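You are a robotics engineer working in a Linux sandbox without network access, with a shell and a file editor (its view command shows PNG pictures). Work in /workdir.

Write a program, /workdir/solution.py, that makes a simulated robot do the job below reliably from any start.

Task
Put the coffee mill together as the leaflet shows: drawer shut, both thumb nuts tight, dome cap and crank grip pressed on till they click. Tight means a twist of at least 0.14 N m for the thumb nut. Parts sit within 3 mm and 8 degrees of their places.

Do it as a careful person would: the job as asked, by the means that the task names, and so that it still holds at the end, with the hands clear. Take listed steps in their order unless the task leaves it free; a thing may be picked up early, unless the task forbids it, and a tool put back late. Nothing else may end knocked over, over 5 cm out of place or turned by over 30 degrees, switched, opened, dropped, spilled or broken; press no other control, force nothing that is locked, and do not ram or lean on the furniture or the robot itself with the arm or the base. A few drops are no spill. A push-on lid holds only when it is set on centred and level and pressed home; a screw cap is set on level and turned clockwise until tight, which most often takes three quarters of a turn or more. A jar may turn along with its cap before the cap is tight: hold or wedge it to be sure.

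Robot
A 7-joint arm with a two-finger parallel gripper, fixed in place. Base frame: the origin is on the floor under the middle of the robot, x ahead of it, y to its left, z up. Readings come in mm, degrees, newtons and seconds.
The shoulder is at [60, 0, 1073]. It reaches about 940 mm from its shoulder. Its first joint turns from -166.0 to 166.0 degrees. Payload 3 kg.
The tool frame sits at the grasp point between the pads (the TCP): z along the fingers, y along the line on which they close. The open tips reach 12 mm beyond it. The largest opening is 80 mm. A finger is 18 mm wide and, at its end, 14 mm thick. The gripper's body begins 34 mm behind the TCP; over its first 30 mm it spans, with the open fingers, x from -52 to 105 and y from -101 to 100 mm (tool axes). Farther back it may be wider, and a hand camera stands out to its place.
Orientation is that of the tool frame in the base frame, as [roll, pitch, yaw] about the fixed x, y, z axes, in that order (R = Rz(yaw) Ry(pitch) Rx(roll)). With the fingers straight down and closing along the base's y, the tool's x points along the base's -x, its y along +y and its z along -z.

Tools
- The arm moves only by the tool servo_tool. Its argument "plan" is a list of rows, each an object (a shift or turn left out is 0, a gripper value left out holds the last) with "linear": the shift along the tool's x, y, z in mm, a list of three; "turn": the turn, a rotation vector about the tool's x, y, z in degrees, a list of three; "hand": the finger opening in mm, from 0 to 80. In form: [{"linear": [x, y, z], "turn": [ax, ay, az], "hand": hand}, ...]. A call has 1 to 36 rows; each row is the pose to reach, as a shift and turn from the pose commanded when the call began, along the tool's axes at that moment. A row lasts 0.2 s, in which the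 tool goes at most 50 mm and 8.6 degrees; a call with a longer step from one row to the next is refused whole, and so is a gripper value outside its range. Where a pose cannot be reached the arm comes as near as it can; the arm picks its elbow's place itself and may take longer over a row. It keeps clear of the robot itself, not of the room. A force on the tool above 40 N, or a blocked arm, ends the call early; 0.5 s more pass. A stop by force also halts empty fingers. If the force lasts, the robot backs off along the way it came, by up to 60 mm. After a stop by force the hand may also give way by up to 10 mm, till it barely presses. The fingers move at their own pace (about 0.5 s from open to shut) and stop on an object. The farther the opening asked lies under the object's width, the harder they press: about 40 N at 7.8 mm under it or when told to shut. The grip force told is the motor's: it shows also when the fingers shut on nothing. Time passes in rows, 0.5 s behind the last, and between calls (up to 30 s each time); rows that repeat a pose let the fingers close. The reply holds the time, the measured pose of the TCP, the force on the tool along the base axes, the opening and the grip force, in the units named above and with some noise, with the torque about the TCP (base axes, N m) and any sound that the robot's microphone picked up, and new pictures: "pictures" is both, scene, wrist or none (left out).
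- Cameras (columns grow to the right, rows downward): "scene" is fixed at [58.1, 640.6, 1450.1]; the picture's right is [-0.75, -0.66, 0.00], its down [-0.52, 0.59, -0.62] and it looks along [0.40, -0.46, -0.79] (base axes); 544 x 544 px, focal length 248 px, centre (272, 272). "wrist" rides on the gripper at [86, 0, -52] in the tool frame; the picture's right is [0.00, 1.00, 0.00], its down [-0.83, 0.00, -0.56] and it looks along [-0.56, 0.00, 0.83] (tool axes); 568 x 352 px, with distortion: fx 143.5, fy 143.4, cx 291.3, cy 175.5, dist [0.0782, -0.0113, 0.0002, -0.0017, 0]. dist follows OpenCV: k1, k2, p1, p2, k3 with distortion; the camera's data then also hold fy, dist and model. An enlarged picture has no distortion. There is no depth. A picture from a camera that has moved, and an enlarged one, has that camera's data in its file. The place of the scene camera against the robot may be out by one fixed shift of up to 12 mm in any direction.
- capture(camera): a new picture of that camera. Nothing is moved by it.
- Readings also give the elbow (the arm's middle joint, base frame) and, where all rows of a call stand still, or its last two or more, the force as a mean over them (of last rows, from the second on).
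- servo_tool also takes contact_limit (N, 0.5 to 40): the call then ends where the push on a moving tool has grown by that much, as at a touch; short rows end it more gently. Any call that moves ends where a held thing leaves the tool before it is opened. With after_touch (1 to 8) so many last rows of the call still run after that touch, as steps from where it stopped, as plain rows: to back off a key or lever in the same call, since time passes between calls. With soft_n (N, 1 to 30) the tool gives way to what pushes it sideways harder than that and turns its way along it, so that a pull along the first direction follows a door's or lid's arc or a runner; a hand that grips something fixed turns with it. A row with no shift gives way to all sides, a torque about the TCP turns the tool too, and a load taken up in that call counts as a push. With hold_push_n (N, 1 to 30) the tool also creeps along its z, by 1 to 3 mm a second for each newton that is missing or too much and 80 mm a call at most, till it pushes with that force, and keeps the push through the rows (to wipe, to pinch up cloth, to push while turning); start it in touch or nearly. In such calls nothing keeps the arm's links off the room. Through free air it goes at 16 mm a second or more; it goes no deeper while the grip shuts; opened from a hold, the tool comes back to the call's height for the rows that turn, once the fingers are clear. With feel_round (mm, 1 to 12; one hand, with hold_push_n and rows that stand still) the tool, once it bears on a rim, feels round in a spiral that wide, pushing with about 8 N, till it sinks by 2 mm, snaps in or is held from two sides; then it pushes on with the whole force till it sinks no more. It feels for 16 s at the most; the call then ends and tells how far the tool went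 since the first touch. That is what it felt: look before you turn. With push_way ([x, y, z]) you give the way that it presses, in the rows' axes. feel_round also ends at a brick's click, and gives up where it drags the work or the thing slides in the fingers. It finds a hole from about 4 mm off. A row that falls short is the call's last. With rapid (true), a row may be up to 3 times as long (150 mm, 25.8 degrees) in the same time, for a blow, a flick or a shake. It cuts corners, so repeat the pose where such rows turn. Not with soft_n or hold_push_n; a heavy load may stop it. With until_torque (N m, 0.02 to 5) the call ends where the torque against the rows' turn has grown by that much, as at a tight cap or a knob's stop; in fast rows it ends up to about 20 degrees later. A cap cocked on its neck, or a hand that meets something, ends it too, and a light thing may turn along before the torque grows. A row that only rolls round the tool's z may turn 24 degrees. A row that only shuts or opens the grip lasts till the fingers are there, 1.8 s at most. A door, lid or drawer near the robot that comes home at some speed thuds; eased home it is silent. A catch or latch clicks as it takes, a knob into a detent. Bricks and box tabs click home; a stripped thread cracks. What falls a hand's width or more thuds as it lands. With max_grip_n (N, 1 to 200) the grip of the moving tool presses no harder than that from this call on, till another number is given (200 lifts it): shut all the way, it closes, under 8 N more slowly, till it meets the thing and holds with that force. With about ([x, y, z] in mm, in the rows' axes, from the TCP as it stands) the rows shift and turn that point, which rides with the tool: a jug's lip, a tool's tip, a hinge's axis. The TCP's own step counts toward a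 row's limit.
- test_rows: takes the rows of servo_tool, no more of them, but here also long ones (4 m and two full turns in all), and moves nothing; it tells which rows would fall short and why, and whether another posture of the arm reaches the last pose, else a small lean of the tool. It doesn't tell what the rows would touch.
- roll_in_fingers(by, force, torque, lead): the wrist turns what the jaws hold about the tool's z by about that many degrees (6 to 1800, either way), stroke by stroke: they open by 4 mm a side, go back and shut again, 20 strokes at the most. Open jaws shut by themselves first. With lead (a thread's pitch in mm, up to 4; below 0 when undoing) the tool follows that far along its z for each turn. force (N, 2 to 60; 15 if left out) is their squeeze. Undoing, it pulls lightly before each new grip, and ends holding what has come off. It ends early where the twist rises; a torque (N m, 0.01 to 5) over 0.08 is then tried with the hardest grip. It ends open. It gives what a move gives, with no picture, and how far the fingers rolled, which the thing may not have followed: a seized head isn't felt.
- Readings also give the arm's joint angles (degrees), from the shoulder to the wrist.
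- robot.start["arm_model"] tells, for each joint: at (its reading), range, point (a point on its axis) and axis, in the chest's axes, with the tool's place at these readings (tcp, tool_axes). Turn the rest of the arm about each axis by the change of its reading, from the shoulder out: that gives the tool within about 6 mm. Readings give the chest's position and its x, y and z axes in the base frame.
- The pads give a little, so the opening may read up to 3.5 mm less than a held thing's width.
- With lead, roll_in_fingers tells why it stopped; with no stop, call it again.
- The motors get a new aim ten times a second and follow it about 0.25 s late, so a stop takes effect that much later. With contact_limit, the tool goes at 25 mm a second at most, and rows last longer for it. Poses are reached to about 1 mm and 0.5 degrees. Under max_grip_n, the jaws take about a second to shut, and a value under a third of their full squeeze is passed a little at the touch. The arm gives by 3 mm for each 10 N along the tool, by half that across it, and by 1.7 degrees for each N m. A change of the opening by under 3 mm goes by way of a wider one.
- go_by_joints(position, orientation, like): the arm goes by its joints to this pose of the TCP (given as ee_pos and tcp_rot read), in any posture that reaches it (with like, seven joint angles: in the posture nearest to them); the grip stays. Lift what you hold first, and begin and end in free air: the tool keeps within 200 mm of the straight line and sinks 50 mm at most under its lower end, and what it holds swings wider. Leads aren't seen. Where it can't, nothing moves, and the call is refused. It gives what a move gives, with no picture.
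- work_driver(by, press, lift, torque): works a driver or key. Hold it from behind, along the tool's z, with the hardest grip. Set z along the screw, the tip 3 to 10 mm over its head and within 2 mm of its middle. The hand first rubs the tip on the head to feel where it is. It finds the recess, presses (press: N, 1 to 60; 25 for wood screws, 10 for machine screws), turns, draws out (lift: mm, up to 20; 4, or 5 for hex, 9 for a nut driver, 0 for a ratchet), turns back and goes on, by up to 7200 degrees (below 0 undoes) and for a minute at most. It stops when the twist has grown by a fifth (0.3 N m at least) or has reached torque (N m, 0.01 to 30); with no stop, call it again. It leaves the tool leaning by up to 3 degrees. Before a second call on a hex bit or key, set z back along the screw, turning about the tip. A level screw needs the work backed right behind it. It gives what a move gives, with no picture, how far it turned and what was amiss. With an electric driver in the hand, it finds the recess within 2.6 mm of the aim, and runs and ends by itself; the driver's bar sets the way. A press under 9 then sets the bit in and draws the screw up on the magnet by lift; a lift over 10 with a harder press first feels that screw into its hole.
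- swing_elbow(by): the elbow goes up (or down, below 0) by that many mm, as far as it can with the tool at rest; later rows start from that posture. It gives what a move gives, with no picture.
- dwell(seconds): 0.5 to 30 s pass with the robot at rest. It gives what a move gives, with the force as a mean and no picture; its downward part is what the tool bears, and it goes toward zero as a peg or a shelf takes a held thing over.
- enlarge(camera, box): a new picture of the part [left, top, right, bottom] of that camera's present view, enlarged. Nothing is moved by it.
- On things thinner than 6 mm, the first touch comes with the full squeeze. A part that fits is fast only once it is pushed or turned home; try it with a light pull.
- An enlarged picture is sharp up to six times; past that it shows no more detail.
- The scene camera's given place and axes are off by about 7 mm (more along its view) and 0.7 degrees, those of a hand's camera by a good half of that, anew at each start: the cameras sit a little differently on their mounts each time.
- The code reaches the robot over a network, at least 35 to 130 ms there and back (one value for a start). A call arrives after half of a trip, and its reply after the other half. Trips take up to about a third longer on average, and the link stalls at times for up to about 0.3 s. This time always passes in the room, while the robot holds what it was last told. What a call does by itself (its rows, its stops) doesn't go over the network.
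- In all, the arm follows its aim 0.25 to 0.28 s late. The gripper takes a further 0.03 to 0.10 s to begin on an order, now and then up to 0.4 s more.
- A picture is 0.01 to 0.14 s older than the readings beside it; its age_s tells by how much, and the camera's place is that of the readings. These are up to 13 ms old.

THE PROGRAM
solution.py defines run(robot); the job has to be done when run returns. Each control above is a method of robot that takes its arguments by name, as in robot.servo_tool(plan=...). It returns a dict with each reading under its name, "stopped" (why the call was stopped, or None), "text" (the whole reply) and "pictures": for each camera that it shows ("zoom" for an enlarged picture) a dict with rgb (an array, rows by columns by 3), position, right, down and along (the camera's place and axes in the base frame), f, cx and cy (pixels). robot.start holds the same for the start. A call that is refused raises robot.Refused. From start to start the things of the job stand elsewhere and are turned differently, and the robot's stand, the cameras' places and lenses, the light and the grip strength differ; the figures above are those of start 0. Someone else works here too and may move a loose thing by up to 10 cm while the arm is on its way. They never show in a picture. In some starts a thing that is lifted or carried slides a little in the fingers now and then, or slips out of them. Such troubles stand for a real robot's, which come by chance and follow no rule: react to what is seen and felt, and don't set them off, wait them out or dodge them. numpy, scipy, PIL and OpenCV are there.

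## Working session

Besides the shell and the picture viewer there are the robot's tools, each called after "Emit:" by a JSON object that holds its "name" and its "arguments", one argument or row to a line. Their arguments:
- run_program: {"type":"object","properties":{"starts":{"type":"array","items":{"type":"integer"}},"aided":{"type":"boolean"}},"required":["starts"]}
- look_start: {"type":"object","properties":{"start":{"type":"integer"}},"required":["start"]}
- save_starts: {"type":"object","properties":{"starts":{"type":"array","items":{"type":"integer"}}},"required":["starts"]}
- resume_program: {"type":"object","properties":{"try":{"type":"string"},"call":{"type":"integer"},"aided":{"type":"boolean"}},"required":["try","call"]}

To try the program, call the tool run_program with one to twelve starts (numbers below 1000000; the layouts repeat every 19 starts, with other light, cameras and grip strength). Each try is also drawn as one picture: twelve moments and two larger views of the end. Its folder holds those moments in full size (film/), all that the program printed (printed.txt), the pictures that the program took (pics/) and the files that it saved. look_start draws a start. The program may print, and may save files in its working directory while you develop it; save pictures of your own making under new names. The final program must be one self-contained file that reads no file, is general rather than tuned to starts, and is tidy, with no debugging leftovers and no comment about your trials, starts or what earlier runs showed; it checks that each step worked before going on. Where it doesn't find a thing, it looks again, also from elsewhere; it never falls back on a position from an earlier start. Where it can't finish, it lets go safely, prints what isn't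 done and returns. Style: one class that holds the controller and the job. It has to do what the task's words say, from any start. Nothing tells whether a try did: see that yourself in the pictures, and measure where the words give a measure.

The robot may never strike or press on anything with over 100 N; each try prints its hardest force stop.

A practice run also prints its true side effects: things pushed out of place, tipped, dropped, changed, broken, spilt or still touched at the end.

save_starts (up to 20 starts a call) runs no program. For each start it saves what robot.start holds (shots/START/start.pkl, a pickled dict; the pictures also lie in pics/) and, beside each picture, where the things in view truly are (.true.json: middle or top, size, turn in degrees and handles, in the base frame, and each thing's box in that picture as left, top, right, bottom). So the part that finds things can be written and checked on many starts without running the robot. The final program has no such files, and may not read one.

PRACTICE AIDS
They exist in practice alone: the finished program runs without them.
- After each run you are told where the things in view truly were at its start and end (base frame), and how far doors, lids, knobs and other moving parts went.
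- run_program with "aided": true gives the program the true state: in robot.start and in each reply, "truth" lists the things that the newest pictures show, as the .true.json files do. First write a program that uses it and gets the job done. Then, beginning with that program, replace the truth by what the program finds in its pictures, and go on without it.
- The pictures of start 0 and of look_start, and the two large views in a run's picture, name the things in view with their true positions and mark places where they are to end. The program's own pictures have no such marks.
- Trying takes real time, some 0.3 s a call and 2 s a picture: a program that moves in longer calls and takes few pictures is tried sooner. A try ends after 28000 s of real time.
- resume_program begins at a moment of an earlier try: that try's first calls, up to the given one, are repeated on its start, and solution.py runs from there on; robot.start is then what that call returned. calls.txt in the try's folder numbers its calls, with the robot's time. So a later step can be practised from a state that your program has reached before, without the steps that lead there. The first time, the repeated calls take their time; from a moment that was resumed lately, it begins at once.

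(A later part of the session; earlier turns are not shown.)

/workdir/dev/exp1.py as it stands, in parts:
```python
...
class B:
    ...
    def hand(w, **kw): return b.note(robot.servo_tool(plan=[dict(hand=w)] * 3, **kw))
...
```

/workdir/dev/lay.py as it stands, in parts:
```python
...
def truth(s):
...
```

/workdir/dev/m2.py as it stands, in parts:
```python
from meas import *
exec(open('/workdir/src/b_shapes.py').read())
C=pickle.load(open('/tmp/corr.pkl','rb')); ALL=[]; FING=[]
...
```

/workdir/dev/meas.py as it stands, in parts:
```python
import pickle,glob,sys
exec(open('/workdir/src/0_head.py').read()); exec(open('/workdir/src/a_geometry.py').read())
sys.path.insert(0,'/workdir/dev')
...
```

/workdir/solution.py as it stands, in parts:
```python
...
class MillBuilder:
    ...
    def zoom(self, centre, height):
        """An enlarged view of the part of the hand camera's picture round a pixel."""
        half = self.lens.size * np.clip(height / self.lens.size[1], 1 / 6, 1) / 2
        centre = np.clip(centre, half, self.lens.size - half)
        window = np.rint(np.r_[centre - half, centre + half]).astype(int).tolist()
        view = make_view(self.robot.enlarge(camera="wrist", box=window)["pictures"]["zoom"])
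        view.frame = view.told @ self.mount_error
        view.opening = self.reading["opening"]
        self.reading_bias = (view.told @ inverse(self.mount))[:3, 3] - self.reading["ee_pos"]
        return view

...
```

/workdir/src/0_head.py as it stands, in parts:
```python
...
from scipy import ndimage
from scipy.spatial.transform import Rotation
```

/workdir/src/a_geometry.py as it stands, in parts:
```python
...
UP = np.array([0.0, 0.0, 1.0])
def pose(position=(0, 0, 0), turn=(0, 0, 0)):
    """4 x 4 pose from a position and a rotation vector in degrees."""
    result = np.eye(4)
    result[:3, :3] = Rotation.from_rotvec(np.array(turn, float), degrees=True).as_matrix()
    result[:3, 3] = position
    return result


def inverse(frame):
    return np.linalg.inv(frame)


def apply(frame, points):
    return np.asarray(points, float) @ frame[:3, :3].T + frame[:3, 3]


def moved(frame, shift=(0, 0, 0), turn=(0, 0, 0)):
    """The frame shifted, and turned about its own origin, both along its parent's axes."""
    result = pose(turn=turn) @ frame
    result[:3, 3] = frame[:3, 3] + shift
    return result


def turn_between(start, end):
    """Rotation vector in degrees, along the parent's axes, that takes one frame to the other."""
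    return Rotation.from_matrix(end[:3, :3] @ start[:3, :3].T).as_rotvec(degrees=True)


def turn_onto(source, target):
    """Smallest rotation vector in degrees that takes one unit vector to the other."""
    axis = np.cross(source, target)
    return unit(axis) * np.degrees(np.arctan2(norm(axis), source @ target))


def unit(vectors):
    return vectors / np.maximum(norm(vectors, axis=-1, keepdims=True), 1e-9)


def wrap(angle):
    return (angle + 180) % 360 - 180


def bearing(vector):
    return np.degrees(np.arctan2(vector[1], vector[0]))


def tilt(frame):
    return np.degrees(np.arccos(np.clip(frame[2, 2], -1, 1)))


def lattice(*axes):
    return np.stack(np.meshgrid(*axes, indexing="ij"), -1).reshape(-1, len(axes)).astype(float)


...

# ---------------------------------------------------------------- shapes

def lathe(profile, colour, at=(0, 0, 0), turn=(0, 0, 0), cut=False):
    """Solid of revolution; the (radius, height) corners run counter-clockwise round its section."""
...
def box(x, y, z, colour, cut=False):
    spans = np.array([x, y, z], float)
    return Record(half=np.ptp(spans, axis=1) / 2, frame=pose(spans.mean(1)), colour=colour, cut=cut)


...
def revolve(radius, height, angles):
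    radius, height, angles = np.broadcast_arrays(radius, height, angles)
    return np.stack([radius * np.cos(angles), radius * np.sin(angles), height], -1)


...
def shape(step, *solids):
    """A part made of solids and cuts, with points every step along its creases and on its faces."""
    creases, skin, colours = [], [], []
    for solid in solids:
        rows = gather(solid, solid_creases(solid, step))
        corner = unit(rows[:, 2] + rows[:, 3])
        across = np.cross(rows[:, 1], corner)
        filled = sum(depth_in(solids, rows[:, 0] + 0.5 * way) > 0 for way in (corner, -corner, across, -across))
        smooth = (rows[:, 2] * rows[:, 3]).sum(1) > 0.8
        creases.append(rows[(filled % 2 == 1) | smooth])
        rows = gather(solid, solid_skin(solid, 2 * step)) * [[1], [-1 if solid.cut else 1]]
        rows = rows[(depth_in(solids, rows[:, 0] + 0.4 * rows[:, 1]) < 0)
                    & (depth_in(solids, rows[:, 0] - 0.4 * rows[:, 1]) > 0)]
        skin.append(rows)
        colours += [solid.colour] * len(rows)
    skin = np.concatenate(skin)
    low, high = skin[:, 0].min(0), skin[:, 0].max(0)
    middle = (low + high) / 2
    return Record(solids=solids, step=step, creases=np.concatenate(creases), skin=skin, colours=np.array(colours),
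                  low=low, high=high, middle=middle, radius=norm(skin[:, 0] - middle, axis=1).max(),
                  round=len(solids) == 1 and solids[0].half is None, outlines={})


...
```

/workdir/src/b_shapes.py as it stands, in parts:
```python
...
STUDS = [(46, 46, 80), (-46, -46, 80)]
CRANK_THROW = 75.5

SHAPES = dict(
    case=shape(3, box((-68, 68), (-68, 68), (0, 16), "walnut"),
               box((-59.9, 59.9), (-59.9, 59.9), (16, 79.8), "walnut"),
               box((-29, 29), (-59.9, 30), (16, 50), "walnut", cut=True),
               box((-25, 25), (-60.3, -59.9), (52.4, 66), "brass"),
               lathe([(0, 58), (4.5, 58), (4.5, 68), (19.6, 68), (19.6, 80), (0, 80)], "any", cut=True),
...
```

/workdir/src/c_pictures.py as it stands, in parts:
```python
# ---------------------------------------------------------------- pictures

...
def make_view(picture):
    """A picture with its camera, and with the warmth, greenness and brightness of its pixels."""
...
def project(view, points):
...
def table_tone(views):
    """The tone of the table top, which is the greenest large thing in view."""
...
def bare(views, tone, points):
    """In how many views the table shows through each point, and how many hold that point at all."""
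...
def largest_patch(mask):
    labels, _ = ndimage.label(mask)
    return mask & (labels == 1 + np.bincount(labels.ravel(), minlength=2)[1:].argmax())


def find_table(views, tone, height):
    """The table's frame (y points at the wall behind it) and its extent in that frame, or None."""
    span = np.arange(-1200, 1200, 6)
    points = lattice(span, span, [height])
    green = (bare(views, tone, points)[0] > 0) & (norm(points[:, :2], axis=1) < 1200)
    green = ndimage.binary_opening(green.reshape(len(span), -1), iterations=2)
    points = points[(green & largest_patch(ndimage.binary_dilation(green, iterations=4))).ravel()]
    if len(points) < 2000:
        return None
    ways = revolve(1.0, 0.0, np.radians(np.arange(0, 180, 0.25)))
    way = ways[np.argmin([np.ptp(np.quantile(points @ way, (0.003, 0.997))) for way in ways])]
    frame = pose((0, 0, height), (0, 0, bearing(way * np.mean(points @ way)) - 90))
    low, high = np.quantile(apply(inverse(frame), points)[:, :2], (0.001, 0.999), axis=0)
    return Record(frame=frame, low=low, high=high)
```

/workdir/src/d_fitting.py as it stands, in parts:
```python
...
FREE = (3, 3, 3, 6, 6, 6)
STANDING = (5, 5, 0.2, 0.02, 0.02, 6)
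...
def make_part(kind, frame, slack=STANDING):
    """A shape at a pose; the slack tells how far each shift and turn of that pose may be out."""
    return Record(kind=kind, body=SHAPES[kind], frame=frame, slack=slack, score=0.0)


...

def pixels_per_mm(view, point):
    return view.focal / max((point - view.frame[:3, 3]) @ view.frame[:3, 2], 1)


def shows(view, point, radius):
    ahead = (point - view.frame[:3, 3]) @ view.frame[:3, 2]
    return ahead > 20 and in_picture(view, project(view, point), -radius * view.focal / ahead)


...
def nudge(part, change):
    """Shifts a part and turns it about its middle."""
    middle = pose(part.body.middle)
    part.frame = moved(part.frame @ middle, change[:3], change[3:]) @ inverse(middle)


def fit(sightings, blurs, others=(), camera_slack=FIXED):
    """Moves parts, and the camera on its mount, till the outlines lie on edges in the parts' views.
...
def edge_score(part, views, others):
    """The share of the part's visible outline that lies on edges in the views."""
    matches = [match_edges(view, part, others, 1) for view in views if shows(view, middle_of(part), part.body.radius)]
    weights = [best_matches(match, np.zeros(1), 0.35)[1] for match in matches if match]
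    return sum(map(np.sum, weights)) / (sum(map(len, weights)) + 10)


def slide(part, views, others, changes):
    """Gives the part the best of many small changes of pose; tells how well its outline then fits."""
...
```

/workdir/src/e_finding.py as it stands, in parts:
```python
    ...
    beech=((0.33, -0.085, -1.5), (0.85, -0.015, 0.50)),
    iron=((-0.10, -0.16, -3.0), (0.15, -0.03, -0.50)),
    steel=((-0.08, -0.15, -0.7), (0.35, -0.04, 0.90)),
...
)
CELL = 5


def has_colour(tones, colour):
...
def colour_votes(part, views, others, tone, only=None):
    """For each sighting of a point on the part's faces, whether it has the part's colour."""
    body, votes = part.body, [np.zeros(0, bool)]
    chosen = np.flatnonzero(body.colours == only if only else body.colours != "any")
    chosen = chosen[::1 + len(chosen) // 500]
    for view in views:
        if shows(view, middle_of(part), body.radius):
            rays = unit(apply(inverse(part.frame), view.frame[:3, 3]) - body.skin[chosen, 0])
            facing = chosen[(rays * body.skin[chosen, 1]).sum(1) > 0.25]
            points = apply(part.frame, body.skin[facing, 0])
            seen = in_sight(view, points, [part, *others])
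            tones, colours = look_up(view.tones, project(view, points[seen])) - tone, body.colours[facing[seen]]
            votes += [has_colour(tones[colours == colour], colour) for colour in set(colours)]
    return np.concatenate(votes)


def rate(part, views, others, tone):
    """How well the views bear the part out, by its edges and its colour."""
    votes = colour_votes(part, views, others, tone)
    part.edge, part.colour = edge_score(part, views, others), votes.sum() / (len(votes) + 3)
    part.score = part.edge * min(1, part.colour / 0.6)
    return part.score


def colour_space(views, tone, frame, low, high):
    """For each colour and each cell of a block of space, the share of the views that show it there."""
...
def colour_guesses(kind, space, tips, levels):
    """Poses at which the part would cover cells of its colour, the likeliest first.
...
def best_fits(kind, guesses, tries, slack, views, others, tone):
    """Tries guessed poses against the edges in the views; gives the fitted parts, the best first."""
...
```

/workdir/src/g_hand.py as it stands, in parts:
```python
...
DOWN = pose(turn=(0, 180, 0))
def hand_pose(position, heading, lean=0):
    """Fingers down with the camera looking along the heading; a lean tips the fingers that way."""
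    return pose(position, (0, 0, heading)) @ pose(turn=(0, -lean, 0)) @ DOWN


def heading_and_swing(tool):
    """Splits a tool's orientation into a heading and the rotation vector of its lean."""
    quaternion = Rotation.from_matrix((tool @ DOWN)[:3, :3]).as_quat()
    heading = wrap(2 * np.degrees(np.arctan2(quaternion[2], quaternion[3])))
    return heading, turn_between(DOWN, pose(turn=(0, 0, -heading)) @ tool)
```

View /tmp/a.png

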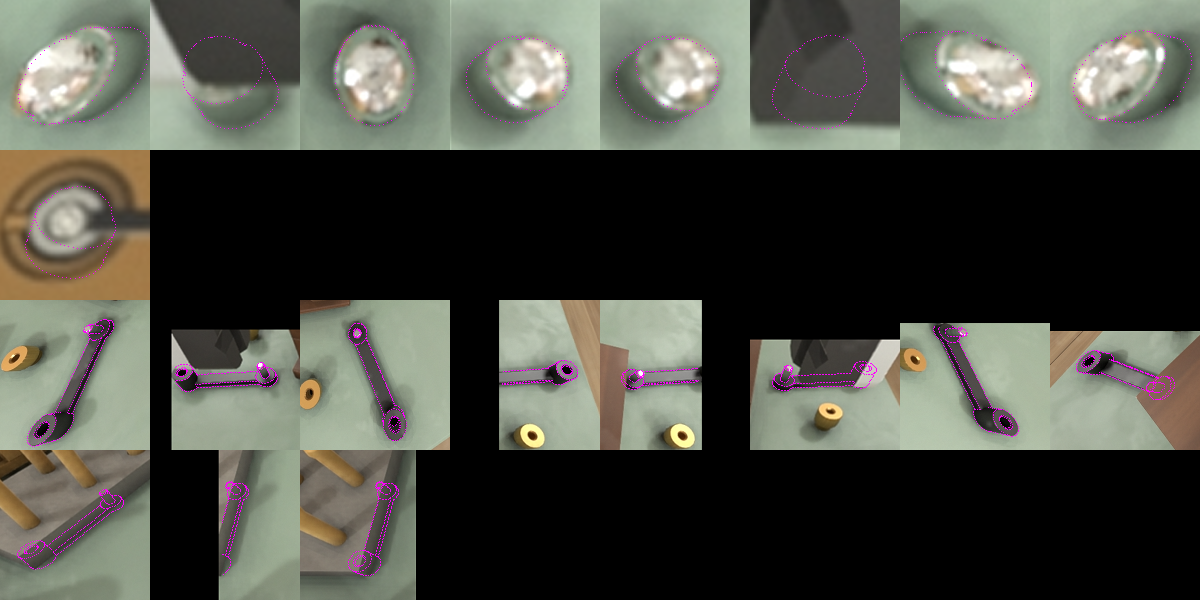

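```bash
cd /workdir && python3 - <<'E'
s=open('src/a_geometry.py').read()
s=s.replace('''# ---------------------------------------------------------------- shapes
''','''def thin(points, cell):
    """One of the points from each cell of a grid."""
    return points[np.unique(np.floor(points / cell), axis=0, return_index=True)[1]]


# ---------------------------------------------------------------- shapes
''')
s=s.replace('''    skin = np.concatenate(skin)
''','''    creases, skin = np.concatenate(creases), np.concatenate(skin)
''').replace('creases=np.concatenate(creases), skin=skin','creases=creases, skin=skin')
s=s.replace('''                  round=len''','''                  cloud=thin(np.r_[creases[:, 0], skin[:, 0]], 2.5 * step),
                  round=len''')
open('src/a_geometry.py','w').write(s)

s=open('src/b_shapes.py').read()
s=s.rstrip()[:-1]+'''    stud=shape(0.7, lathe([(0, 4), (3, 4), (3, 12.5), (2, 14), (0, 14)], "brass")),
    pads=shape(0.7, box((-8.7, 8.7), (-9.5, 9.5), (-6.3, 9.2), "iron")),
    finger=shape(6, box((-9.5, 9.5), (-0.5, 14), (-7.5, 10.5), "any"), box((-10, 10), (5, 20), (-14, -7.5), "any"),
                 box((-11, 11), (10, 27), (-37, -14), "any"), box((-21, 21), (-45, 100), (-60, -30), "any")),
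)

KIT = ("case", "hopper", "block", "drawer", "crank", "spindle", "grip", "wheel", "ring", "nut", "nut", "sleeve", "cap")
NAMES = dict(block="parts block", ring="burr ring", nut="thumb nut", wheel="setting wheel", cap="dome cap",
             grip="crank grip")

# Width at which a part is gripped, and the heights on it under which the finger tips may not go.
HOLDS = dict(case=(40.4, [70.5]), drawer=(56.5, [22]), ring=(38, [13]), spindle=(7.8, [95, 45]), hopper=(58.5, [33]),
             nut=(20.6, [7.5]), sleeve=(18, [2]), wheel=(33.6, [1]), crank=(19.8, [1.5]), cap=(18.8, [1]),
             grip=(26.5, [17]))


def leaflet_step(kind, seat, entry, host):
    return Record(kind=kind, seat=pose(seat), entry=np.array(entry, float), host=host)


# In the case's frame: where a part sits, how far from there it first meets the mill, and what it goes onto.
LEAFLET = [
    leaflet_step("drawer", (0, -28, 16), (0, -88, 0), "case"),
    leaflet_step("ring", (0, 0, 68), (0, 0, 12), "case"),
    leaflet_step("spindle", (0, 0, 58), (0, 0, 31), "case"),
    leaflet_step("hopper", (0, 0, 80), (0, 0, 102), "spindle"),
    *[leaflet_step("nut", (x, y, 84), (0, 0, 10), "stud") for x, y, _ in STUDS],
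    leaflet_step("sleeve", (0, 0, 138), (0, 0, 44), "spindle"),
    leaflet_step("wheel", (0, 0, 150), (0, 0, 32), "spindle"),
    leaflet_step("crank", (0, 0, 159), (0, 0, 23), "spindle"),
    leaflet_step("cap", (0, 0, 175), (0, 0, 7), "spindle"),
    leaflet_step("grip", (CRANK_THROW, 0, 164.4), (0, 0, 14), "crank"),
]


'''
open('src/b_shapes.py','w').write(s)

s=open('src/d_fitting.py').read()
s=s.replace("slack=slack, score=0.0)","slack=slack, score=0.0, step=None)")
s=s.replace('''def pixels_per_mm(view, point):
    return view.focal / max((point - view.frame[:3, 3]) @ view.frame[:3, 2], 1)


''','''def cloud_of(parts):
    return np.concatenate([np.zeros((0, 3))] + [apply(part.frame, part.body.cloud) for part in parts])


''')
open('src/d_fitting.py','w').write(s)

s=open('src/e_finding.py').read()
s=s.replace("(0.15, -0.03, -0.50))","(0.15, -0.04, -0.10))")
s=s.replace('''    chosen = np.flatnonzero(body.colours == only if only else body.colours != "any")
''','''    mirrors_table = (body.colours == "steel") & (body.skin[:, 1] @ part.frame[2, :3] < 0.5)
    chosen = np.flatnonzero(body.colours == only if only else (body.colours != "any") & ~mirrors_table)
''')
s+='''def best_turned(part, views, others, tone):
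    """Tells apart the quarter turns of a part that cover nearly the same space."""
    twins = [make_part(part.kind, part.frame, part.slack) for _ in range(4 if part.kind in ("case", "hopper") else 2)]
    for index, twin in enumerate(twins):
        nudge(twin, np.r_[0, 0, 0, part.frame[:3, 2] * index * 360 / len(twins)])
        fit([(twin, views)], (2, 1, 0.6, 0.4), others)
        rate(twin, views, others, tone)
    if part.kind == "case":
        return max(twins, key=lambda twin: (colour_votes(twin, views, others, tone, "brass") - 0.25).sum())
    return max(twins, key=lambda twin: twin.score)


def resting_tips(kind):
    """The ways other than upright in which a part can lie on a flat top or lean on an edge."""
    body = SHAPES[kind]
    ways = unit(lattice(*[np.arange(-12, 13)] * 3))
    ways = thin(ways[norm(ways, axis=1) > 0], 0.06)
    if body.round:
        ways = revolve(1.0, 0.0, np.radians(np.arange(-90, 91, 2)))[:, [0, 2, 1]]
    heights = ((body.skin[:, 0].mean(0) - body.cloud) @ ways.T).max(0)
    stable = [way for way, height in zip(ways, heights) if way[2] < 0.9 and height <= heights[ways @ way > 0.99].min()]
    tips = [pose(turn=turn_onto(way, UP) if way[2] > -0.999 else (0, 180, 0)) for way in stable]
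    return tips + [pose(turn=(0, lean, 0)) for lean in (15, 27, 38) if body.round]


def search(kind, space, views, others, tone):
    """The best fit of a kind of part: upright if that is borne out well, else in any resting pose."""
    tops = dict(block=14, hopper=4, drawer=4, case=80)
    levels = {0} | {round(other.frame[2, 3] - space.frame[2, 3] + tops[other.kind])
                    for other in others if other.kind in tops}
    small = SHAPES[kind].round
    upright_levels = [5] if kind == "spindle" else levels if small else [0]
    fits = best_fits(kind, colour_guesses(kind, space, [np.eye(4)], upright_levels), 50 if small else 16,
                     STANDING, views, others, tone)
    if fits and not small:
        fits = [best_turned(fits[0], views, others, tone)]
    if not (fits and fits[0].score > SURE) and kind not in ("case", "block"):
        guesses = colour_guesses(kind, space, [np.eye(4)] + resting_tips(kind), levels)
        fits += best_fits(kind, guesses, 120 if small else 60, FREE, views, others, tone)
    return max(fits, key=lambda part: part.score, default=None)


def track(part, views, others, reach=6):
    """Refits a part near its last pose; if the views do not bear that out, it keeps that pose."""
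    before, span = part.frame, np.linspace(-reach, reach, 13)
    slide(part, views, others, lattice(span, span))
    fit([(part, views)], (1.2, 0.7, 0.4, 0.25), others)
    part.score = edge_score(part, views, others)
    if part.score < LIKELY:
        part.frame = before
    return part.score >= LIKELY


def clutter_heights(views, tone, table, parts):
    """Cells of the table top, and how high whatever else stands there may be; leaflets lean on the wall."""
    axes = [np.arange(low, high, CELL) for low, high in zip(table.low, table.high)]
    cells = apply(table.frame, lattice(*axes, [0])).reshape(*map(len, axes), 3)
    taken = ndimage.median_filter(bare(views, tone, cells)[0] == 0, 5)
    if parts:
        taken &= KDTree(cloud_of(parts)[:, :2]).query(cells[..., :2])[0] > 12
    taken = ndimage.binary_dilation(ndimage.binary_opening(taken, np.ones((4, 4))))
    by_wall = axes[1] > table.high[1] - 140
    heights = 150.0 * taken
    heights[:, by_wall] = np.minimum(2.8 * CELL * np.cumsum(taken[:, by_wall], 1), 305)
    return cells, heights


'''
s=s.replace('CELL = 5\n','CELL = 5\nLIKELY, SURE = 0.26, 0.36\n')
open('src/e_finding.py','w').write(s)
s=open('src/0_head.py').read().replace('from scipy.spatial.transform','from scipy.spatial import KDTree\nfrom scipy.spatial.transform')
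open('src/0_head.py','w').write(s)

s=open('src/g_hand.py').read()
s+='''# Boxes in the tool's frame as x, y and z spans, with the gap that each is to keep.
FINGER_BOXES = [(-9.5, 9.5, 0, 14, -8, 12, 1.5), (-10, 10, 0, 21, -17, -8, 2), (-11, 11, 8, 27, -37, -17, 2)]
BODY_BOXES = [(-21, 21, -102, 102, -55, -34, 3), (-30, 30, -102, 102, -100, -55, 3), (-53, -20, -20, 20, -90, -44, 3),
              (72, 106, -16, 16, -82, -42, 6), (20, 80, -8, 8, -110, -68, 4), (-48, 48, -130, 108, -155, -100, 6),
              (-60, 60, -60, 60, -290, -155, 8)]
CORNERS = lattice((-1, 1), (-1, 1), (-1, 1))
ARM_LENGTH, ARM_RADIUS = 713, 72


def hand_boxes(opening):
    """Middles, half sizes and gaps of the hand's boxes; the two finger tips come first."""
    rows = np.array([row for row in FINGER_BOXES for _ in range(2)] + BODY_BOXES, float)
    middles, halves = (rows[:, 1:6:2] + rows[:, :6:2]) / 2, (rows[:, 1:6:2] - rows[:, :6:2]) / 2
    middles[:6, 1] = (middles[:6, 1] + opening / 2) * ([1, -1] * 3)
    return middles, halves, rows[:, 6]


def box_distances(points, middles, halves):
    """For each box, the distance of the nearest point; below zero if that lies inside."""
    outside = np.abs(points[:, None] - middles) - halves
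    return (norm(np.maximum(outside, 0), axis=2) + np.minimum(outside.max(2), 0)).min(0, initial=99)


def tip_depth(pitch):
    """How far under the grasp point the finger tips end when the hand is pitched."""
    return 12 * abs(np.cos(np.radians(pitch))) + 9.5 * abs(np.sin(np.radians(pitch)))


def grasps(part):
    """Tool poses from which the part can be gripped as it lies, with the tips clear of its support."""
    spots = [(0, 0, spin) for spin in range(0, 360, 15)]
    if part.kind == "drawer":
        spots = [(0, -31, 90), (0, -31, -90)]
    if part.kind == "case":
        spots = [(*revolve(39.7, 0, np.radians(side))[:2], side + spin) for side in range(0, 360, 90) for spin in (-90, 90)]
    frame = part.frame
    if part.body.round:
        frame = frame @ pose(turn=(0, 0, bearing(frame[2, :3])))
    support = cloud_of([part])[:, 2].min() + 1
    for (x, y, spin), floor, pitch in product(spots, HOLDS[part.kind][1], range(-180, 180, 6)):
        tool = frame @ hand_pose((x, y, floor + tip_depth(pitch)), spin, pitch)
        if tool[2, 2] < -0.65 and abs(tool[2, 1]) < 0.45:
            middles, halves, _ = hand_boxes(HOLDS[part.kind][0] + 12)
            rise = max(0, support - apply(tool, middles[:2, None] + CORNERS * halves[0])[..., 2].min())
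            if rise < 9:
                yield moved(tool, rise * UP)


'''
open('src/g_hand.py','w').write(s)
E
cat >> dev/lib.py <<'E'
def pixels_per_mm(view, point): return view.focal / max((point - view.frame[:3, 3]) @ view.frame[:3, 2], 1)
E
cat > src/m1_motion.py <<'E'
# ---------------------------------------------------------------- the controller and the job

USUAL_TABLE_HEIGHT = 740

# Places to look from: along the table, in from its front edge, over it, and the hand's heading and lean.
STATIONS = [(330, 170, 250, 0, 0), (250, 260, 230, 90, -10), (150, 280, 230, 180, -10), (-150, 280, 230, 180, -10),
            (-40, 240, 220, 90, 0), (-260, 160, 250, 0, -10), (-200, 250, 230, -90, 0), (20, 250, 240, -90, -10),
            (40, 170, 250, 0, 10)]


def require(condition, trouble):
    if not condition:
        raise RuntimeError(trouble)


def name_of(kind):
    return NAMES.get(kind, kind)


class MillBuilder:
    """Finds the parts with the hand camera and fits them in the leaflet's order."""

    def __init__(self, robot):
        self.robot = robot
        self.reading = robot.dwell(seconds=0.5)
        self.shoulder = np.add(robot.start["chest position"], robot.start["arm_model"]["point"][0])
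        self.lens = make_view(robot.capture(camera="wrist")["pictures"]["wrist"])
        self.reading_bias = np.zeros(3)
        self.mount = inverse(self.tool) @ self.lens.told
        self.mount_error = np.eye(4)
        self.table = self.tone = None
        self.clutter = np.zeros((0, 3))
        self.parts = []
        self.held = self.in_hand = None
        self.sounds = ""

    # ------------------------------------------------------------ moving

    @property
    def tool(self):
        turn = Rotation.from_euler("xyz", self.reading["tcp_rot"], degrees=True).as_rotvec(degrees=True)
        return pose(self.reading["ee_pos"] + self.reading_bias, turn)

    def act(self, control, **arguments):
        self.reading = getattr(self.robot, control)(**arguments)
        self.sounds += str(self.reading.get("heard", ""))
        if self.held and self.reading["opening"] < 0.5 * HOLDS[self.held.kind][0]:
            self.lose_hold()
        return self.reading

    def lose_hold(self):
        part, self.held = self.held, None
        self.forget(part)
        raise RuntimeError(f"the {name_of(part.kind)} left the fingers")

    def rows(self, path):
        origin = inverse(self.tool)
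        return [dict(linear=(origin @ tool)[:3, 3].tolist(), turn=turn_between(np.eye(4), origin @ tool).tolist())
                for tool in path]

    def wrist_twist(self, tool):
        """How far the last joint is from the middle of its range."""
        return wrap(heading_and_swing(tool)[0] - bearing(tool[:3, 3] - self.shoulder) - 45)

    def line(self, start, end, step=40, turn_step=7.5):
        """Tool poses on a straight line, turning the way round that the wrist allows."""
        first, last = [np.r_[tool[:3, 3], heading_and_swing(tool)[1][:2],
                             self.wrist_twist(tool) + bearing(tool[:3, 3] - self.shoulder) + 45]
                       for tool in (start, end)]
        count = int(max(norm((last - first)[:3]) / step, norm((last - first)[3:]) / turn_step)) + 1
        return [pose(row[:3], (0, 0, row[5])) @ pose(turn=(*row[3:5], 0)) @ DOWN
                for row in np.linspace(first, last, count + 1)[1:]]

    def follow(self, path, **options):
        """Runs along tool poses and comes to rest; tells whether nothing stopped the tool."""
        for first in range(0, len(path), 34):
            rows = self.rows(path[first:first + 34])
            if self.act("servo_tool", plan=rows + rows[-1:] * 2, **options)["stopped"]:
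                return False
            require(norm(self.tool[:3, 3] - path[first + len(rows) - 1][:3, 3]) < 9
                    and norm(turn_between(self.tool, path[first + len(rows) - 1])) < 3, "the arm fell short")
        return True

    def move(self, goal, step=40, turn_step=7.5):
        require(self.follow(self.line(self.tool, goal, step, turn_step)), "the hand met something on its way")

    def feel(self, goal, force, step=2):
        """Moves slowly and stops at a touch; tells whether the way was free."""
        return self.follow(self.line(self.tool, goal, step), contact_limit=force)

    def settle(self, goal):
        """Moves to a pose in free air and takes out the arm's small error."""
        for _ in range(4):
            if norm(self.tool[:3, 3] - goal[:3, 3]) < 0.2 and norm(turn_between(self.tool, goal)) < 0.2:
                break
            self.move(goal, 10, 4)

    def travel(self, goal):
        for waypoint in self.route(self.tool, goal):
            if norm(waypoint - self.tool) > 0.3 or norm(turn_between(self.tool, waypoint)) > 1:
                self.move(waypoint, 30 if self.held else 40)

    def set_fingers(self, opening, force=200):
        self.act("servo_tool", plan=[dict(hand=float(min(opening, 80)))] * 4, max_grip_n=force)

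    def station(self, along, depth, height, heading, lean):
        """A tool pose over the table, drawn in toward the shoulder where it is out of reach."""
        table = self.table
        along += apply(inverse(table.frame), self.shoulder)[0]
        reach = apply(table.frame, (along, table.low[1] + depth, height)) - self.shoulder
        reach[:2] *= min(1, 740 / norm(reach[:2]))
        tool = hand_pose(self.shoulder + reach, bearing(reach) + heading, lean)
        return moved(tool, max(0, cloud_of(self.parts)[:, 2].max(initial=0) + 50 - tool[2, 3]) * UP)

    def unwind(self):
        """Brings the elbow back over the line from shoulder to hand."""
        home = self.station(0, 130, 320, 0, 0)
        self.travel(home)
        self.act("go_by_joints", position=home[:3, 3].tolist(),
                 orientation=Rotation.from_matrix(home[:3, :3]).as_euler("xyz", degrees=True).tolist(),
                 like=[float(bearing(home[:3, 3] - self.shoulder)), -10, 0, 130, 0, 55, 0])

E
cat > src/m2_seeing.py <<'E'
    # ------------------------------------------------------------ seeing

    def zoom(self, centre, height):
        """An enlarged view of the part of the hand camera's picture round a pixel."""
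        half = self.lens.size * np.clip(height / self.lens.size[1], 1 / 6, 1) / 2
        centre = np.clip(centre, half, self.lens.size - half)
        window = np.rint(np.r_[centre - half, centre + half]).astype(int).tolist()
        view = make_view(self.robot.enlarge(camera="wrist", box=window)["pictures"]["zoom"])
        view.frame = view.told @ self.mount_error
        self.reading_bias = (view.told @ inverse(self.mount))[:3, 3] - self.reading["ee_pos"]
        half_open = pose((0, self.reading["opening"] / 2, 0))
        view.cover = [make_part("finger", self.tool @ pose(turn=(0, 0, side)) @ half_open) for side in (0, 180)]
        return view

    def lens_pixels(self, points):
        self.lens.frame = self.tool @ self.mount @ self.mount_error
        return project(self.lens, points)

    def look_at(self, points):
        """A view that takes in the points as closely as it can."""
        pixels = np.clip(self.lens_pixels(points), 0, self.lens.size)
        share = (np.ptp(pixels, axis=0) + 22) / self.lens.size
        return self.zoom((pixels.min(0) + pixels.max(0)) / 2, share.max() * self.lens.size[1])

    def look_round(self):
        """Views of all of the table that lies near the camera."""
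        points = apply(self.table.frame, lattice(*map(steps, self.table.low, self.table.high, (30, 30)), [0]))
        pixels = self.lens_pixels(points[norm(points - (self.tool @ self.mount)[:3, 3], axis=1) < 520])
        tile = self.lens.size / 3
        return [self.zoom(centre, tile[1] + 3) for centre in lattice((0.5, 1.5, 2.5), (0.5, 1.5)) * tile
                if (np.abs(pixels - centre) < tile / 2).all(1).sum() > 6]

    def locate_table(self):
        """Finds the table in the scene picture, or else with the hand camera as the wrist turns."""
        views = [make_view(self.robot.capture(camera="scene")["pictures"]["scene"])]
        self.table = find_table(views, table_tone(views), USUAL_TABLE_HEIGHT)
        if not self.table:
            views, place = [], self.tool[:3, 3]
            for heading in (-90, 0, 90):
                self.move(hand_pose(place, bearing(place - self.shoulder) + heading, 10))
                views.append(self.zoom(self.lens.size / 2, self.lens.size[1]))
            self.table = find_table(views, table_tone(views), USUAL_TABLE_HEIGHT)
        require(self.table, "the table is not to be seen")

    def first_survey(self):
        """Looks the table over, and learns from the finger pads and the large parts how the camera sits."""
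        views, equations, offsets = [], [np.c_[np.zeros((3, 3)), 0.5 * np.eye(3)]], [np.zeros(3)]
        for index, station in enumerate(STATIONS):
            self.move(self.station(*station))
            views += self.look_round()
            if index == 1:
                self.set_fingers(0)
                pad_view = self.zoom(self.lens_pixels(self.tool[:3, 3]), 90)
                self.set_fingers(80)
            equations.append(np.c_[self.tool[:3, :3], np.eye(3)])
            offsets.append((self.tool @ self.mount)[:3, 3] - self.reading["ee_pos"])
        self.mount[:3, 3] = np.linalg.lstsq(np.vstack(equations), np.concatenate(offsets), rcond=None)[0][:3]
        self.calibrate(views, pad_view)
        self.take_stock(views)

    def calibrate(self, views, pad_view):
        tool, span, pad_view.cover = pad_view.told @ inverse(self.mount), np.arange(-14, 15), []
        pads = make_part("pads", tool, (3, 3, 3, 0.01, 0.01, 0.01))
        for _ in range(2):
            slide(pads, [pad_view], [], lattice(span, span, span))
            span = span / 4
        fit([(pads, [pad_view])], (1, 0.6, 0.3))
        for view in views + [pad_view]:
            view.frame = view.told @ inverse(self.mount) @ inverse(pads.frame) @ pad_view.told
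        self.tone = table_tone(views)
        self.table = find_table(views, self.tone, USUAL_TABLE_HEIGHT) or self.table
        space = self.space(views)
        large = [make_part(kind, frame, (8, 8, 5, 0.02, 0.02, 8)) for kind in ("case", "hopper", "block")
                 for frame in colour_guesses(kind, space, [np.eye(4)], [0])[:1]]
        anchor = (make_part("pads", tool, (0.3, 0.3, 0.3, 0.01, 0.01, 0.01)), [pad_view])
        slack = (3, 3, 3, 0.6, 0.6, 0.6)
        fit([anchor] + [(part, views) for part in large], (6, 5, 4, 3, 2, 1.4, 1, 0.6), large, slack)
        large = [best_turned(part, views, [other for other in large if other is not part], self.tone) for part in large]
        large = [part for part in large if part.score > LIKELY]
        require(large, "the mill's parts are not to be seen")
        fit([anchor] + [(part, views) for part in large], (0.6, 0.4, 0.3), large, slack)
        self.mount_error = inverse(pad_view.told) @ pad_view.frame
        self.table = find_table(views, self.tone, np.median([part.frame[2, 3] for part in large])) or self.table

    def space(self, views):
        """The colours in the space over the table, but for the leaflets and the wall."""
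        table = self.table
        space = colour_space(views, self.tone, table.frame, (*table.low, 0), (*table.high, 135))
        heights = clutter_heights(views, self.tone, table, [])[1]
        leaflets = ndimage.binary_opening(heights[:, -1] > 280, np.ones(40))[:, None] & (heights > 40)
        leaflets[:, :-110 // CELL] = False
        for shares in space.shares.values():
            shares[leaflets] = shares[:, -2:] = 0
        return space

    def part(self, kind, fitted=False):
        return next((part for part in self.parts if part.kind == kind and bool(part.step) == fitted), None)

    def others(self, *parts):
        return [other for other in self.parts if not any(other is part for part in (self.held, *parts))]

    def forget(self, part):
        self.parts = [other for other in self.parts if other is not part]

    def missing(self):
        kinds = list(KIT)
        for part in self.parts:
            kinds.remove(part.kind)
        return kinds

    def take_stock(self, views):
        """Checks the known parts against views of the whole table, and searches these for the rest."""
        self.tone = table_tone(views)
        space, case = self.space(views), self.part("case")
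        if case and not self.track_mill(views):
            found = search("case", space, views, [], self.tone)
            require(found and found.score > LIKELY, "the case is not to be seen")
            self.shift_mill(found.frame @ inverse(case.frame))
        for part in self.others(case):
            if not part.step and not (track(part, views, self.parts)
                                      and rate(part, views, self.others(part), self.tone) > SURE):
                self.forget(part)
        for kind in self.missing():
            part = search(kind, space, views, self.parts, self.tone)
            if part and part.score > LIKELY:
                self.parts.append(part)
        cells, heights = clutter_heights(views, self.tone, self.table, self.parts)
        lows = ndimage.minimum_filter(heights, 3)
        self.clutter = thin(np.concatenate([(cells + np.maximum(heights - drop, lows)[..., None] * UP)[heights > 0]
                                            for drop in range(0, 300, 10)]), 10)

    def survey(self, kinds):
        """Looks the table over, each time from other places, till these kinds of part are found."""
        views = []
        for shift in ((0, 0, 0, 0, 0), (60, -50, -40, 20, 0), (-70, 20, -20, -20, -5)):
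            self.set_fingers(80)
            for station in np.add(STATIONS, shift):
                self.travel(self.station(*station))
                views += self.look_round()
            self.take_stock(views[-70:])
            if all(self.part(kind) for kind in kinds):
                return
        raise LookupError(f"the {name_of(next(kind for kind in kinds if not self.part(kind)))} is not to be found")

    def shift_mill(self, change):
        for part in self.parts:
            if part.step or part.kind == "case":
                part.frame = change @ part.frame

    def track_mill(self, views=None):
        """Follows the case with all that is fitted to it; tells whether it is about where it was."""
        mark = self.part("hopper", fitted=True) or self.part("case")
        seen = make_part(mark.kind, mark.frame, (5, 5, 0.1, 0.02, 0.02, 6))
        if not track(seen, views or [self.look_at(cloud_of([mark]))], self.others(mark) + self.load()):
            return False
        seen.frame[2, 3] = mark.frame[2, 3]
        self.shift_mill(seen.frame @ inverse(mark.frame))
        return True

    def load(self):
        """What the fingers hold, at its present place, as a list."""
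        return [make_part(self.held.kind, self.tool @ self.in_hand)] if self.held else []

    def check_hold(self):
        """Measures how the held part sits between the fingers."""
        view = self.look_at(cloud_of(self.load()))
        for thing in [view, *view.cover]:
            thing.frame = inverse(self.tool) @ thing.frame
        kept = make_part(self.held.kind, self.in_hand, (0.7, 0.7, 0.15, 1, 2, 2))
        fit([(kept, [view])], (0.8, 0.5, 0.3, 0.2))
        kept.score = edge_score(kept, [view], [])
        self.in_hand = kept.frame
        return kept

E
cat > src/m3_planning.py <<'E'
    # ------------------------------------------------------------ planning

    def wrist(self, tool):
        flange = apply(tool, (0, 0, -207))
        outward = flange - self.shoulder
        return flange - 88 * unit(outward - outward @ tool[:3, 2] * tool[:3, 2])

    def strain(self, tool):
        """How awkward a pose is for the arm; infinite if it is out of reach."""
        swing = heading_and_swing(tool)[1]
        across = unit(np.cross(UP, tool[:3, 3] - self.shoulder))
        twist = abs(self.wrist_twist(tool)) + 40 * abs(tool[:3, 2] @ across)
        stretch = norm(self.wrist(tool) - self.shoulder)
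        if twist > 155 or not 230 < stretch < ARM_LENGTH:
            return np.inf
        return norm(swing) / 12 + max(0, twist - 115) / 20 + max(0, stretch - 670) / 12

    def gaps(self, tool, opening, obstacles):
        """The room to spare between each piece of the hand and forearm and the obstacles, table and wall."""
        middles, halves, margins = hand_boxes(opening)
        corners = apply(inverse(self.table.frame) @ tool, middles[:, None] + CORNERS * halves[:, None])
        heights = corners[..., 2].min(1) - np.r_[0, 0, margins[2:]]
        obstacles = obstacles[obstacles[:, 2] > self.table.frame[2, 3] + min(heights[:2].min() - 0.3, heights[2:].min() - 10)]
        local = apply(inverse(tool), obstacles)
        local = local[(np.abs(local[:, :2] - (23, -11)) < (110, 145)).all(1)]
        gaps = np.minimum(box_distances(local, middles, halves), self.table.high[1] - 10 - corners[..., 1].max(1)) - margins
        wrist = self.wrist(tool)
        forearm = wrist + np.outer((0, 70, 140), unit(self.shoulder + 150 * UP - wrist))
        return np.r_[gaps[:2], np.minimum(gaps, heights)[2:], box_distances(obstacles[::3], forearm, 0) - ARM_RADIUS]

    def tightness(self, tool, opening, obstacles):
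        """How cramped a pose is for the hand; infinite if it does not fit."""
        gaps = self.gaps(tool, opening, obstacles)
        return np.inf if gaps.min() < 0 else (np.maximum(0, 1 - gaps / 10) ** 2).sum() * 3

    def obstacles(self, parts):
        return np.r_[self.clutter, cloud_of(parts)]

    def route(self, start, goal):
        """Waypoints up, across and down to the goal, as low as leaves room for the hand and its load."""
        obstacles, table = self.obstacles(self.others()), self.table
        obstacles = np.r_[obstacles, obstacles + 8 * UP]

        def drawn_in(tool, height, from_wall):
            spot = apply(inverse(table.frame), tool[:3, 3])
            reach = apply(table.frame, (spot[0], min(spot[1], table.high[1] - from_wall), height)) - self.shoulder
            reach[:2] *= min(1, 730 / norm(reach[:2])) if from_wall else 1
            return moved(tool, self.shoulder + reach - tool[:3, 3])

        def is_free(tool):
            return (norm(self.wrist(tool) - self.shoulder) < ARM_LENGTH
                    and self.gaps(tool, self.reading["opening"], obstacles).min() > 5
                    and (not self.held or gap_round(self.held.body, tool @ self.in_hand, obstacles) > 3))

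        lowest = max(start[2, 3], goal[2, 3]) - table.frame[2, 3]
        for rise, from_wall in product(range(0, 260, 25), (0, 170, 240)):
            height = max(lowest, 0 if self.held else 170) + rise
            way = [drawn_in(start, height, 0), drawn_in(start, height, from_wall),
                   drawn_in(goal, height, from_wall), drawn_in(goal, height, 0)]
            if all(is_free(tool) for ends in zip(way, way[1:]) for tool in self.line(*ends, 12, 6)):
                return way + [goal]
        raise RuntimeError("no free way leads there")

    def seats(self, step, case):
        """The poses in which a part sits as the leaflet shows."""
        spacing = 15 if SHAPES[step.kind].round else 180 if step.kind == "hopper" else 360
        return [case @ step.seat @ pose(turn=(0, 0, spin)) for spin in range(0, 360, spacing)]

    def plan(self, part, seats, around_part, around_seat, entry=np.zeros(3)):
        """The easiest grasp from which the part can go to one of the seats, or None."""
        width, best = HOLDS[part.kind][0], Record(cost=np.inf)
        around_part = np.r_[around_part, cloud_of([part])]
        for strain, pick in sorted(((self.strain(tool), tool) for tool in grasps(part)), key=lambda pair: pair[0]):
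            if strain + 2 >= best.cost:
                break
            cramp, opening = min((self.tightness(pick, width + spare, around_part) + (14 - spare) / 7, width + spare)
                                 for spare in (14, 7))
            places = [seat @ inverse(part.frame) @ pick for seat in seats] if strain + cramp < best.cost else []
            for place in places:
                cost = strain + cramp + self.strain(place) + abs(self.wrist_twist(place) - self.wrist_twist(pick)) / 200
                if cost + 2 < best.cost and place[2, 2] < -0.55 and self.strain(moved(place, entry)) < np.inf:
                    cost += self.tightness(place, width + 8, around_seat)
                    if cost < best.cost and self.gaps(moved(place, entry), width + 8, around_seat).min() > 0:
                        best = Record(cost=cost, pick=pick, place=place, opening=opening,
                                      seat=place @ inverse(pick) @ part.frame)
        return best if best.cost < np.inf else None

    def plan_step(self, step, part, case, others):
        """Plans one step of the leaflet for a case at this pose, among these other parts."""
        obstacles, seats, entry = self.obstacles(others), self.seats(step, case), case[:3, :3] @ step.entry
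        if step.kind == "drawer":
            if not self.drawer_way_free(case, self.obstacles([other for other in others if other.kind != "case"])):
                return None
            seats, entry = [seats[0] @ pose((0, -DRAWER_LEFT_OUT, 1))], entry * 0.8
        return self.plan(part, seats, obstacles, obstacles, entry)

    def drawer_way_free(self, case, obstacles):
        return box_distances(apply(inverse(case), obstacles), np.array([[0, -125, 60]]), np.array([34, 62, 45]))[0] > 0

    def nut_stroke(self, step, case, obstacles):
        """The widest span of headings, from high to low, through which the hand can turn a seated nut."""
        spot = apply(case @ step.seat, (HOLDS["nut"][1][0] + tip_depth(0)) * UP)
        headings = bearing(case[:3, 3] - spot) + np.arange(45, -46, -5)
        tools = [hand_pose(spot, heading) for heading in headings]
        return headings[largest_patch(np.array([self.strain(tool) + self.tightness(tool, 30, obstacles) < np.inf
                                                for tool in tools]))]

    def site_cost(self, site, limit):
        """How hard the rest of the job would be with the case at this pose; infinite over the limit."""
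        mill, loose, total = [make_part("case", site)], self.others(self.part("case")), 0
        for step in LEAFLET:
            part = next((part for part in loose if part.kind == step.kind), None)
            loose = [other for other in loose if other is not part]
            if part and tilt(part.frame) < 45:
                plan = self.plan_step(step, part, site, mill + loose)
                total += plan.cost if plan else np.inf if step.kind == "drawer" else 100
            if step.kind == "nut":
                total += 200 / (1 + len(self.nut_stroke(step, site, self.obstacles(mill + loose))))
            if total >= limit:
                return np.inf
            mill.append(make_part(step.kind, site @ step.seat))
        return total

    def sites(self):
        """Poses to which the case can be moved low over the table, with the drawer's way free; handiest first."""
        case, table = self.part("case"), self.table
        floor = KDTree(self.obstacles(self.others(case))[:, :2])
        in_the_way = self.obstacles(self.others(case, self.part("drawer")))
        in_the_way = in_the_way[np.abs(in_the_way[:, 2] - table.frame[2, 3] - 60) < 45]
        rim = thin(case.body.creases[case.body.creases[:, 0, 2] < 1, 0], 8)
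        spots = [moved(case.frame, shift) for shift in lattice(*[range(-200, 201, 20)] * 2, [0])]
        ranked = []
        for spot, turn in product([spot for spot in spots if floor.query(spot[:2, 3])[0] > 75], range(-170, 181, 10)):
            site = moved(spot, turn=(0, 0, turn))
            on_table = apply(inverse(table.frame) @ site, np.r_[rim, [[0, -130, 0]]])[:, :2]
            if (on_table > table.low + 25).all() and (on_table < table.high - 25).all():
                room = floor.query(apply(site, rim)[:, :2])[0].min()
                effort = (norm(spot[:3, 3] - case.frame[:3, 3]) / 60 + abs(turn) / 120 - min(room, 60) / 15
                          + max(0, norm(site[:2, 3] - self.shoulder[:2]) - 660) / 20)
                ranked.append((effort, site, turn))
        for _, site, turn in sorted(ranked, key=lambda entry: entry[0]):
            way = [moved(case.frame, share * (site - case.frame)[:3, 3], share * turn * UP) for share in np.arange(1, 21) / 20]
            if (self.drawer_way_free(site, in_the_way)
                    and floor.query([apply(frame, rim)[:, :2] for frame in way])[0].min() > 6):
                yield site

    def plan_site(self):
        """A plan for moving the case to where the job is easiest, or None if it is best left in place."""
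        case, best, tried = self.part("case"), None, []
        limit = self.site_cost(case.frame, np.inf) - 15
        obstacles = self.obstacles(self.others(case))
        for site in self.sites():
            if any(norm((site - other)[:3, 3]) < 45 and norm(turn_between(site, other)) < 25 for other in tried):
                continue
            tried.append(site)
            plan = self.plan(case, [site], obstacles, obstacles)
            cost = self.site_cost(site, limit) if plan else np.inf
            if cost < limit:
                best, limit = plan, cost
            if len(tried) >= (8 if limit < 160 else 30):
                break
        return best

E
cat >> src/g_hand.py <<'E'
def gap_round(body, frame, obstacles):
    """The distance from the box round a body to the nearest obstacle."""
    local = apply(inverse(frame), obstacles)
    return box_distances(local, body.middle[None], (body.high - body.low) / 2)[0]


E
sed -i 's/^CRANK_THROW = 75.5/CRANK_THROW = 75.5\nDRAWER_LEFT_OUT = 22/' src/b_shapes.py
python3 - <<'E'
s=open('/workdir/src/c_pictures.py').read()
s=s.replace('''    return Record(frame=frame, low=low, high=high)''','''    return Record(frame=frame, low=np.maximum(low, -600), high=np.minimum(high, (750, 1200)))''')
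open('/workdir/src/c_pictures.py','w').write(s)
E
cat > dev/h_survey.py <<'E'
import pickle,time
def run(robot):
    log=[]; truth={}; en=robot.enlarge
    class R:
        def __getattr__(s,k): return getattr(robot,k)
        def enlarge(s,**kw):
            r=en(**kw); log.append(dict(pic=r['pictures']['zoom'],rep={k:v for k,v in b.reading.items() if k not in('pictures','truth')},station=0))
            for t in r.get('truth') or []: truth[t['name'],tuple(t.get('centre',()))]=t
            return r
    b=MillBuilder(R()); b.locate_table(); tb=b.table
    b.calibrate=lambda *a:0; b.take_stock=lambda *a:0
    b.first_survey()
    pickle.dump(dict(log=log,truth=list(truth.values()),start=robot.start,mount=b.mount,table=tb),open('survey2.pkl','wb'))
    q=b.reading['joint angles']; b.unwind(); print(b.mount[:3,3].round(2),q,b.reading['joint angles'])
E
python3 dev/build.py h_survey
```

```text
1256 lines
```

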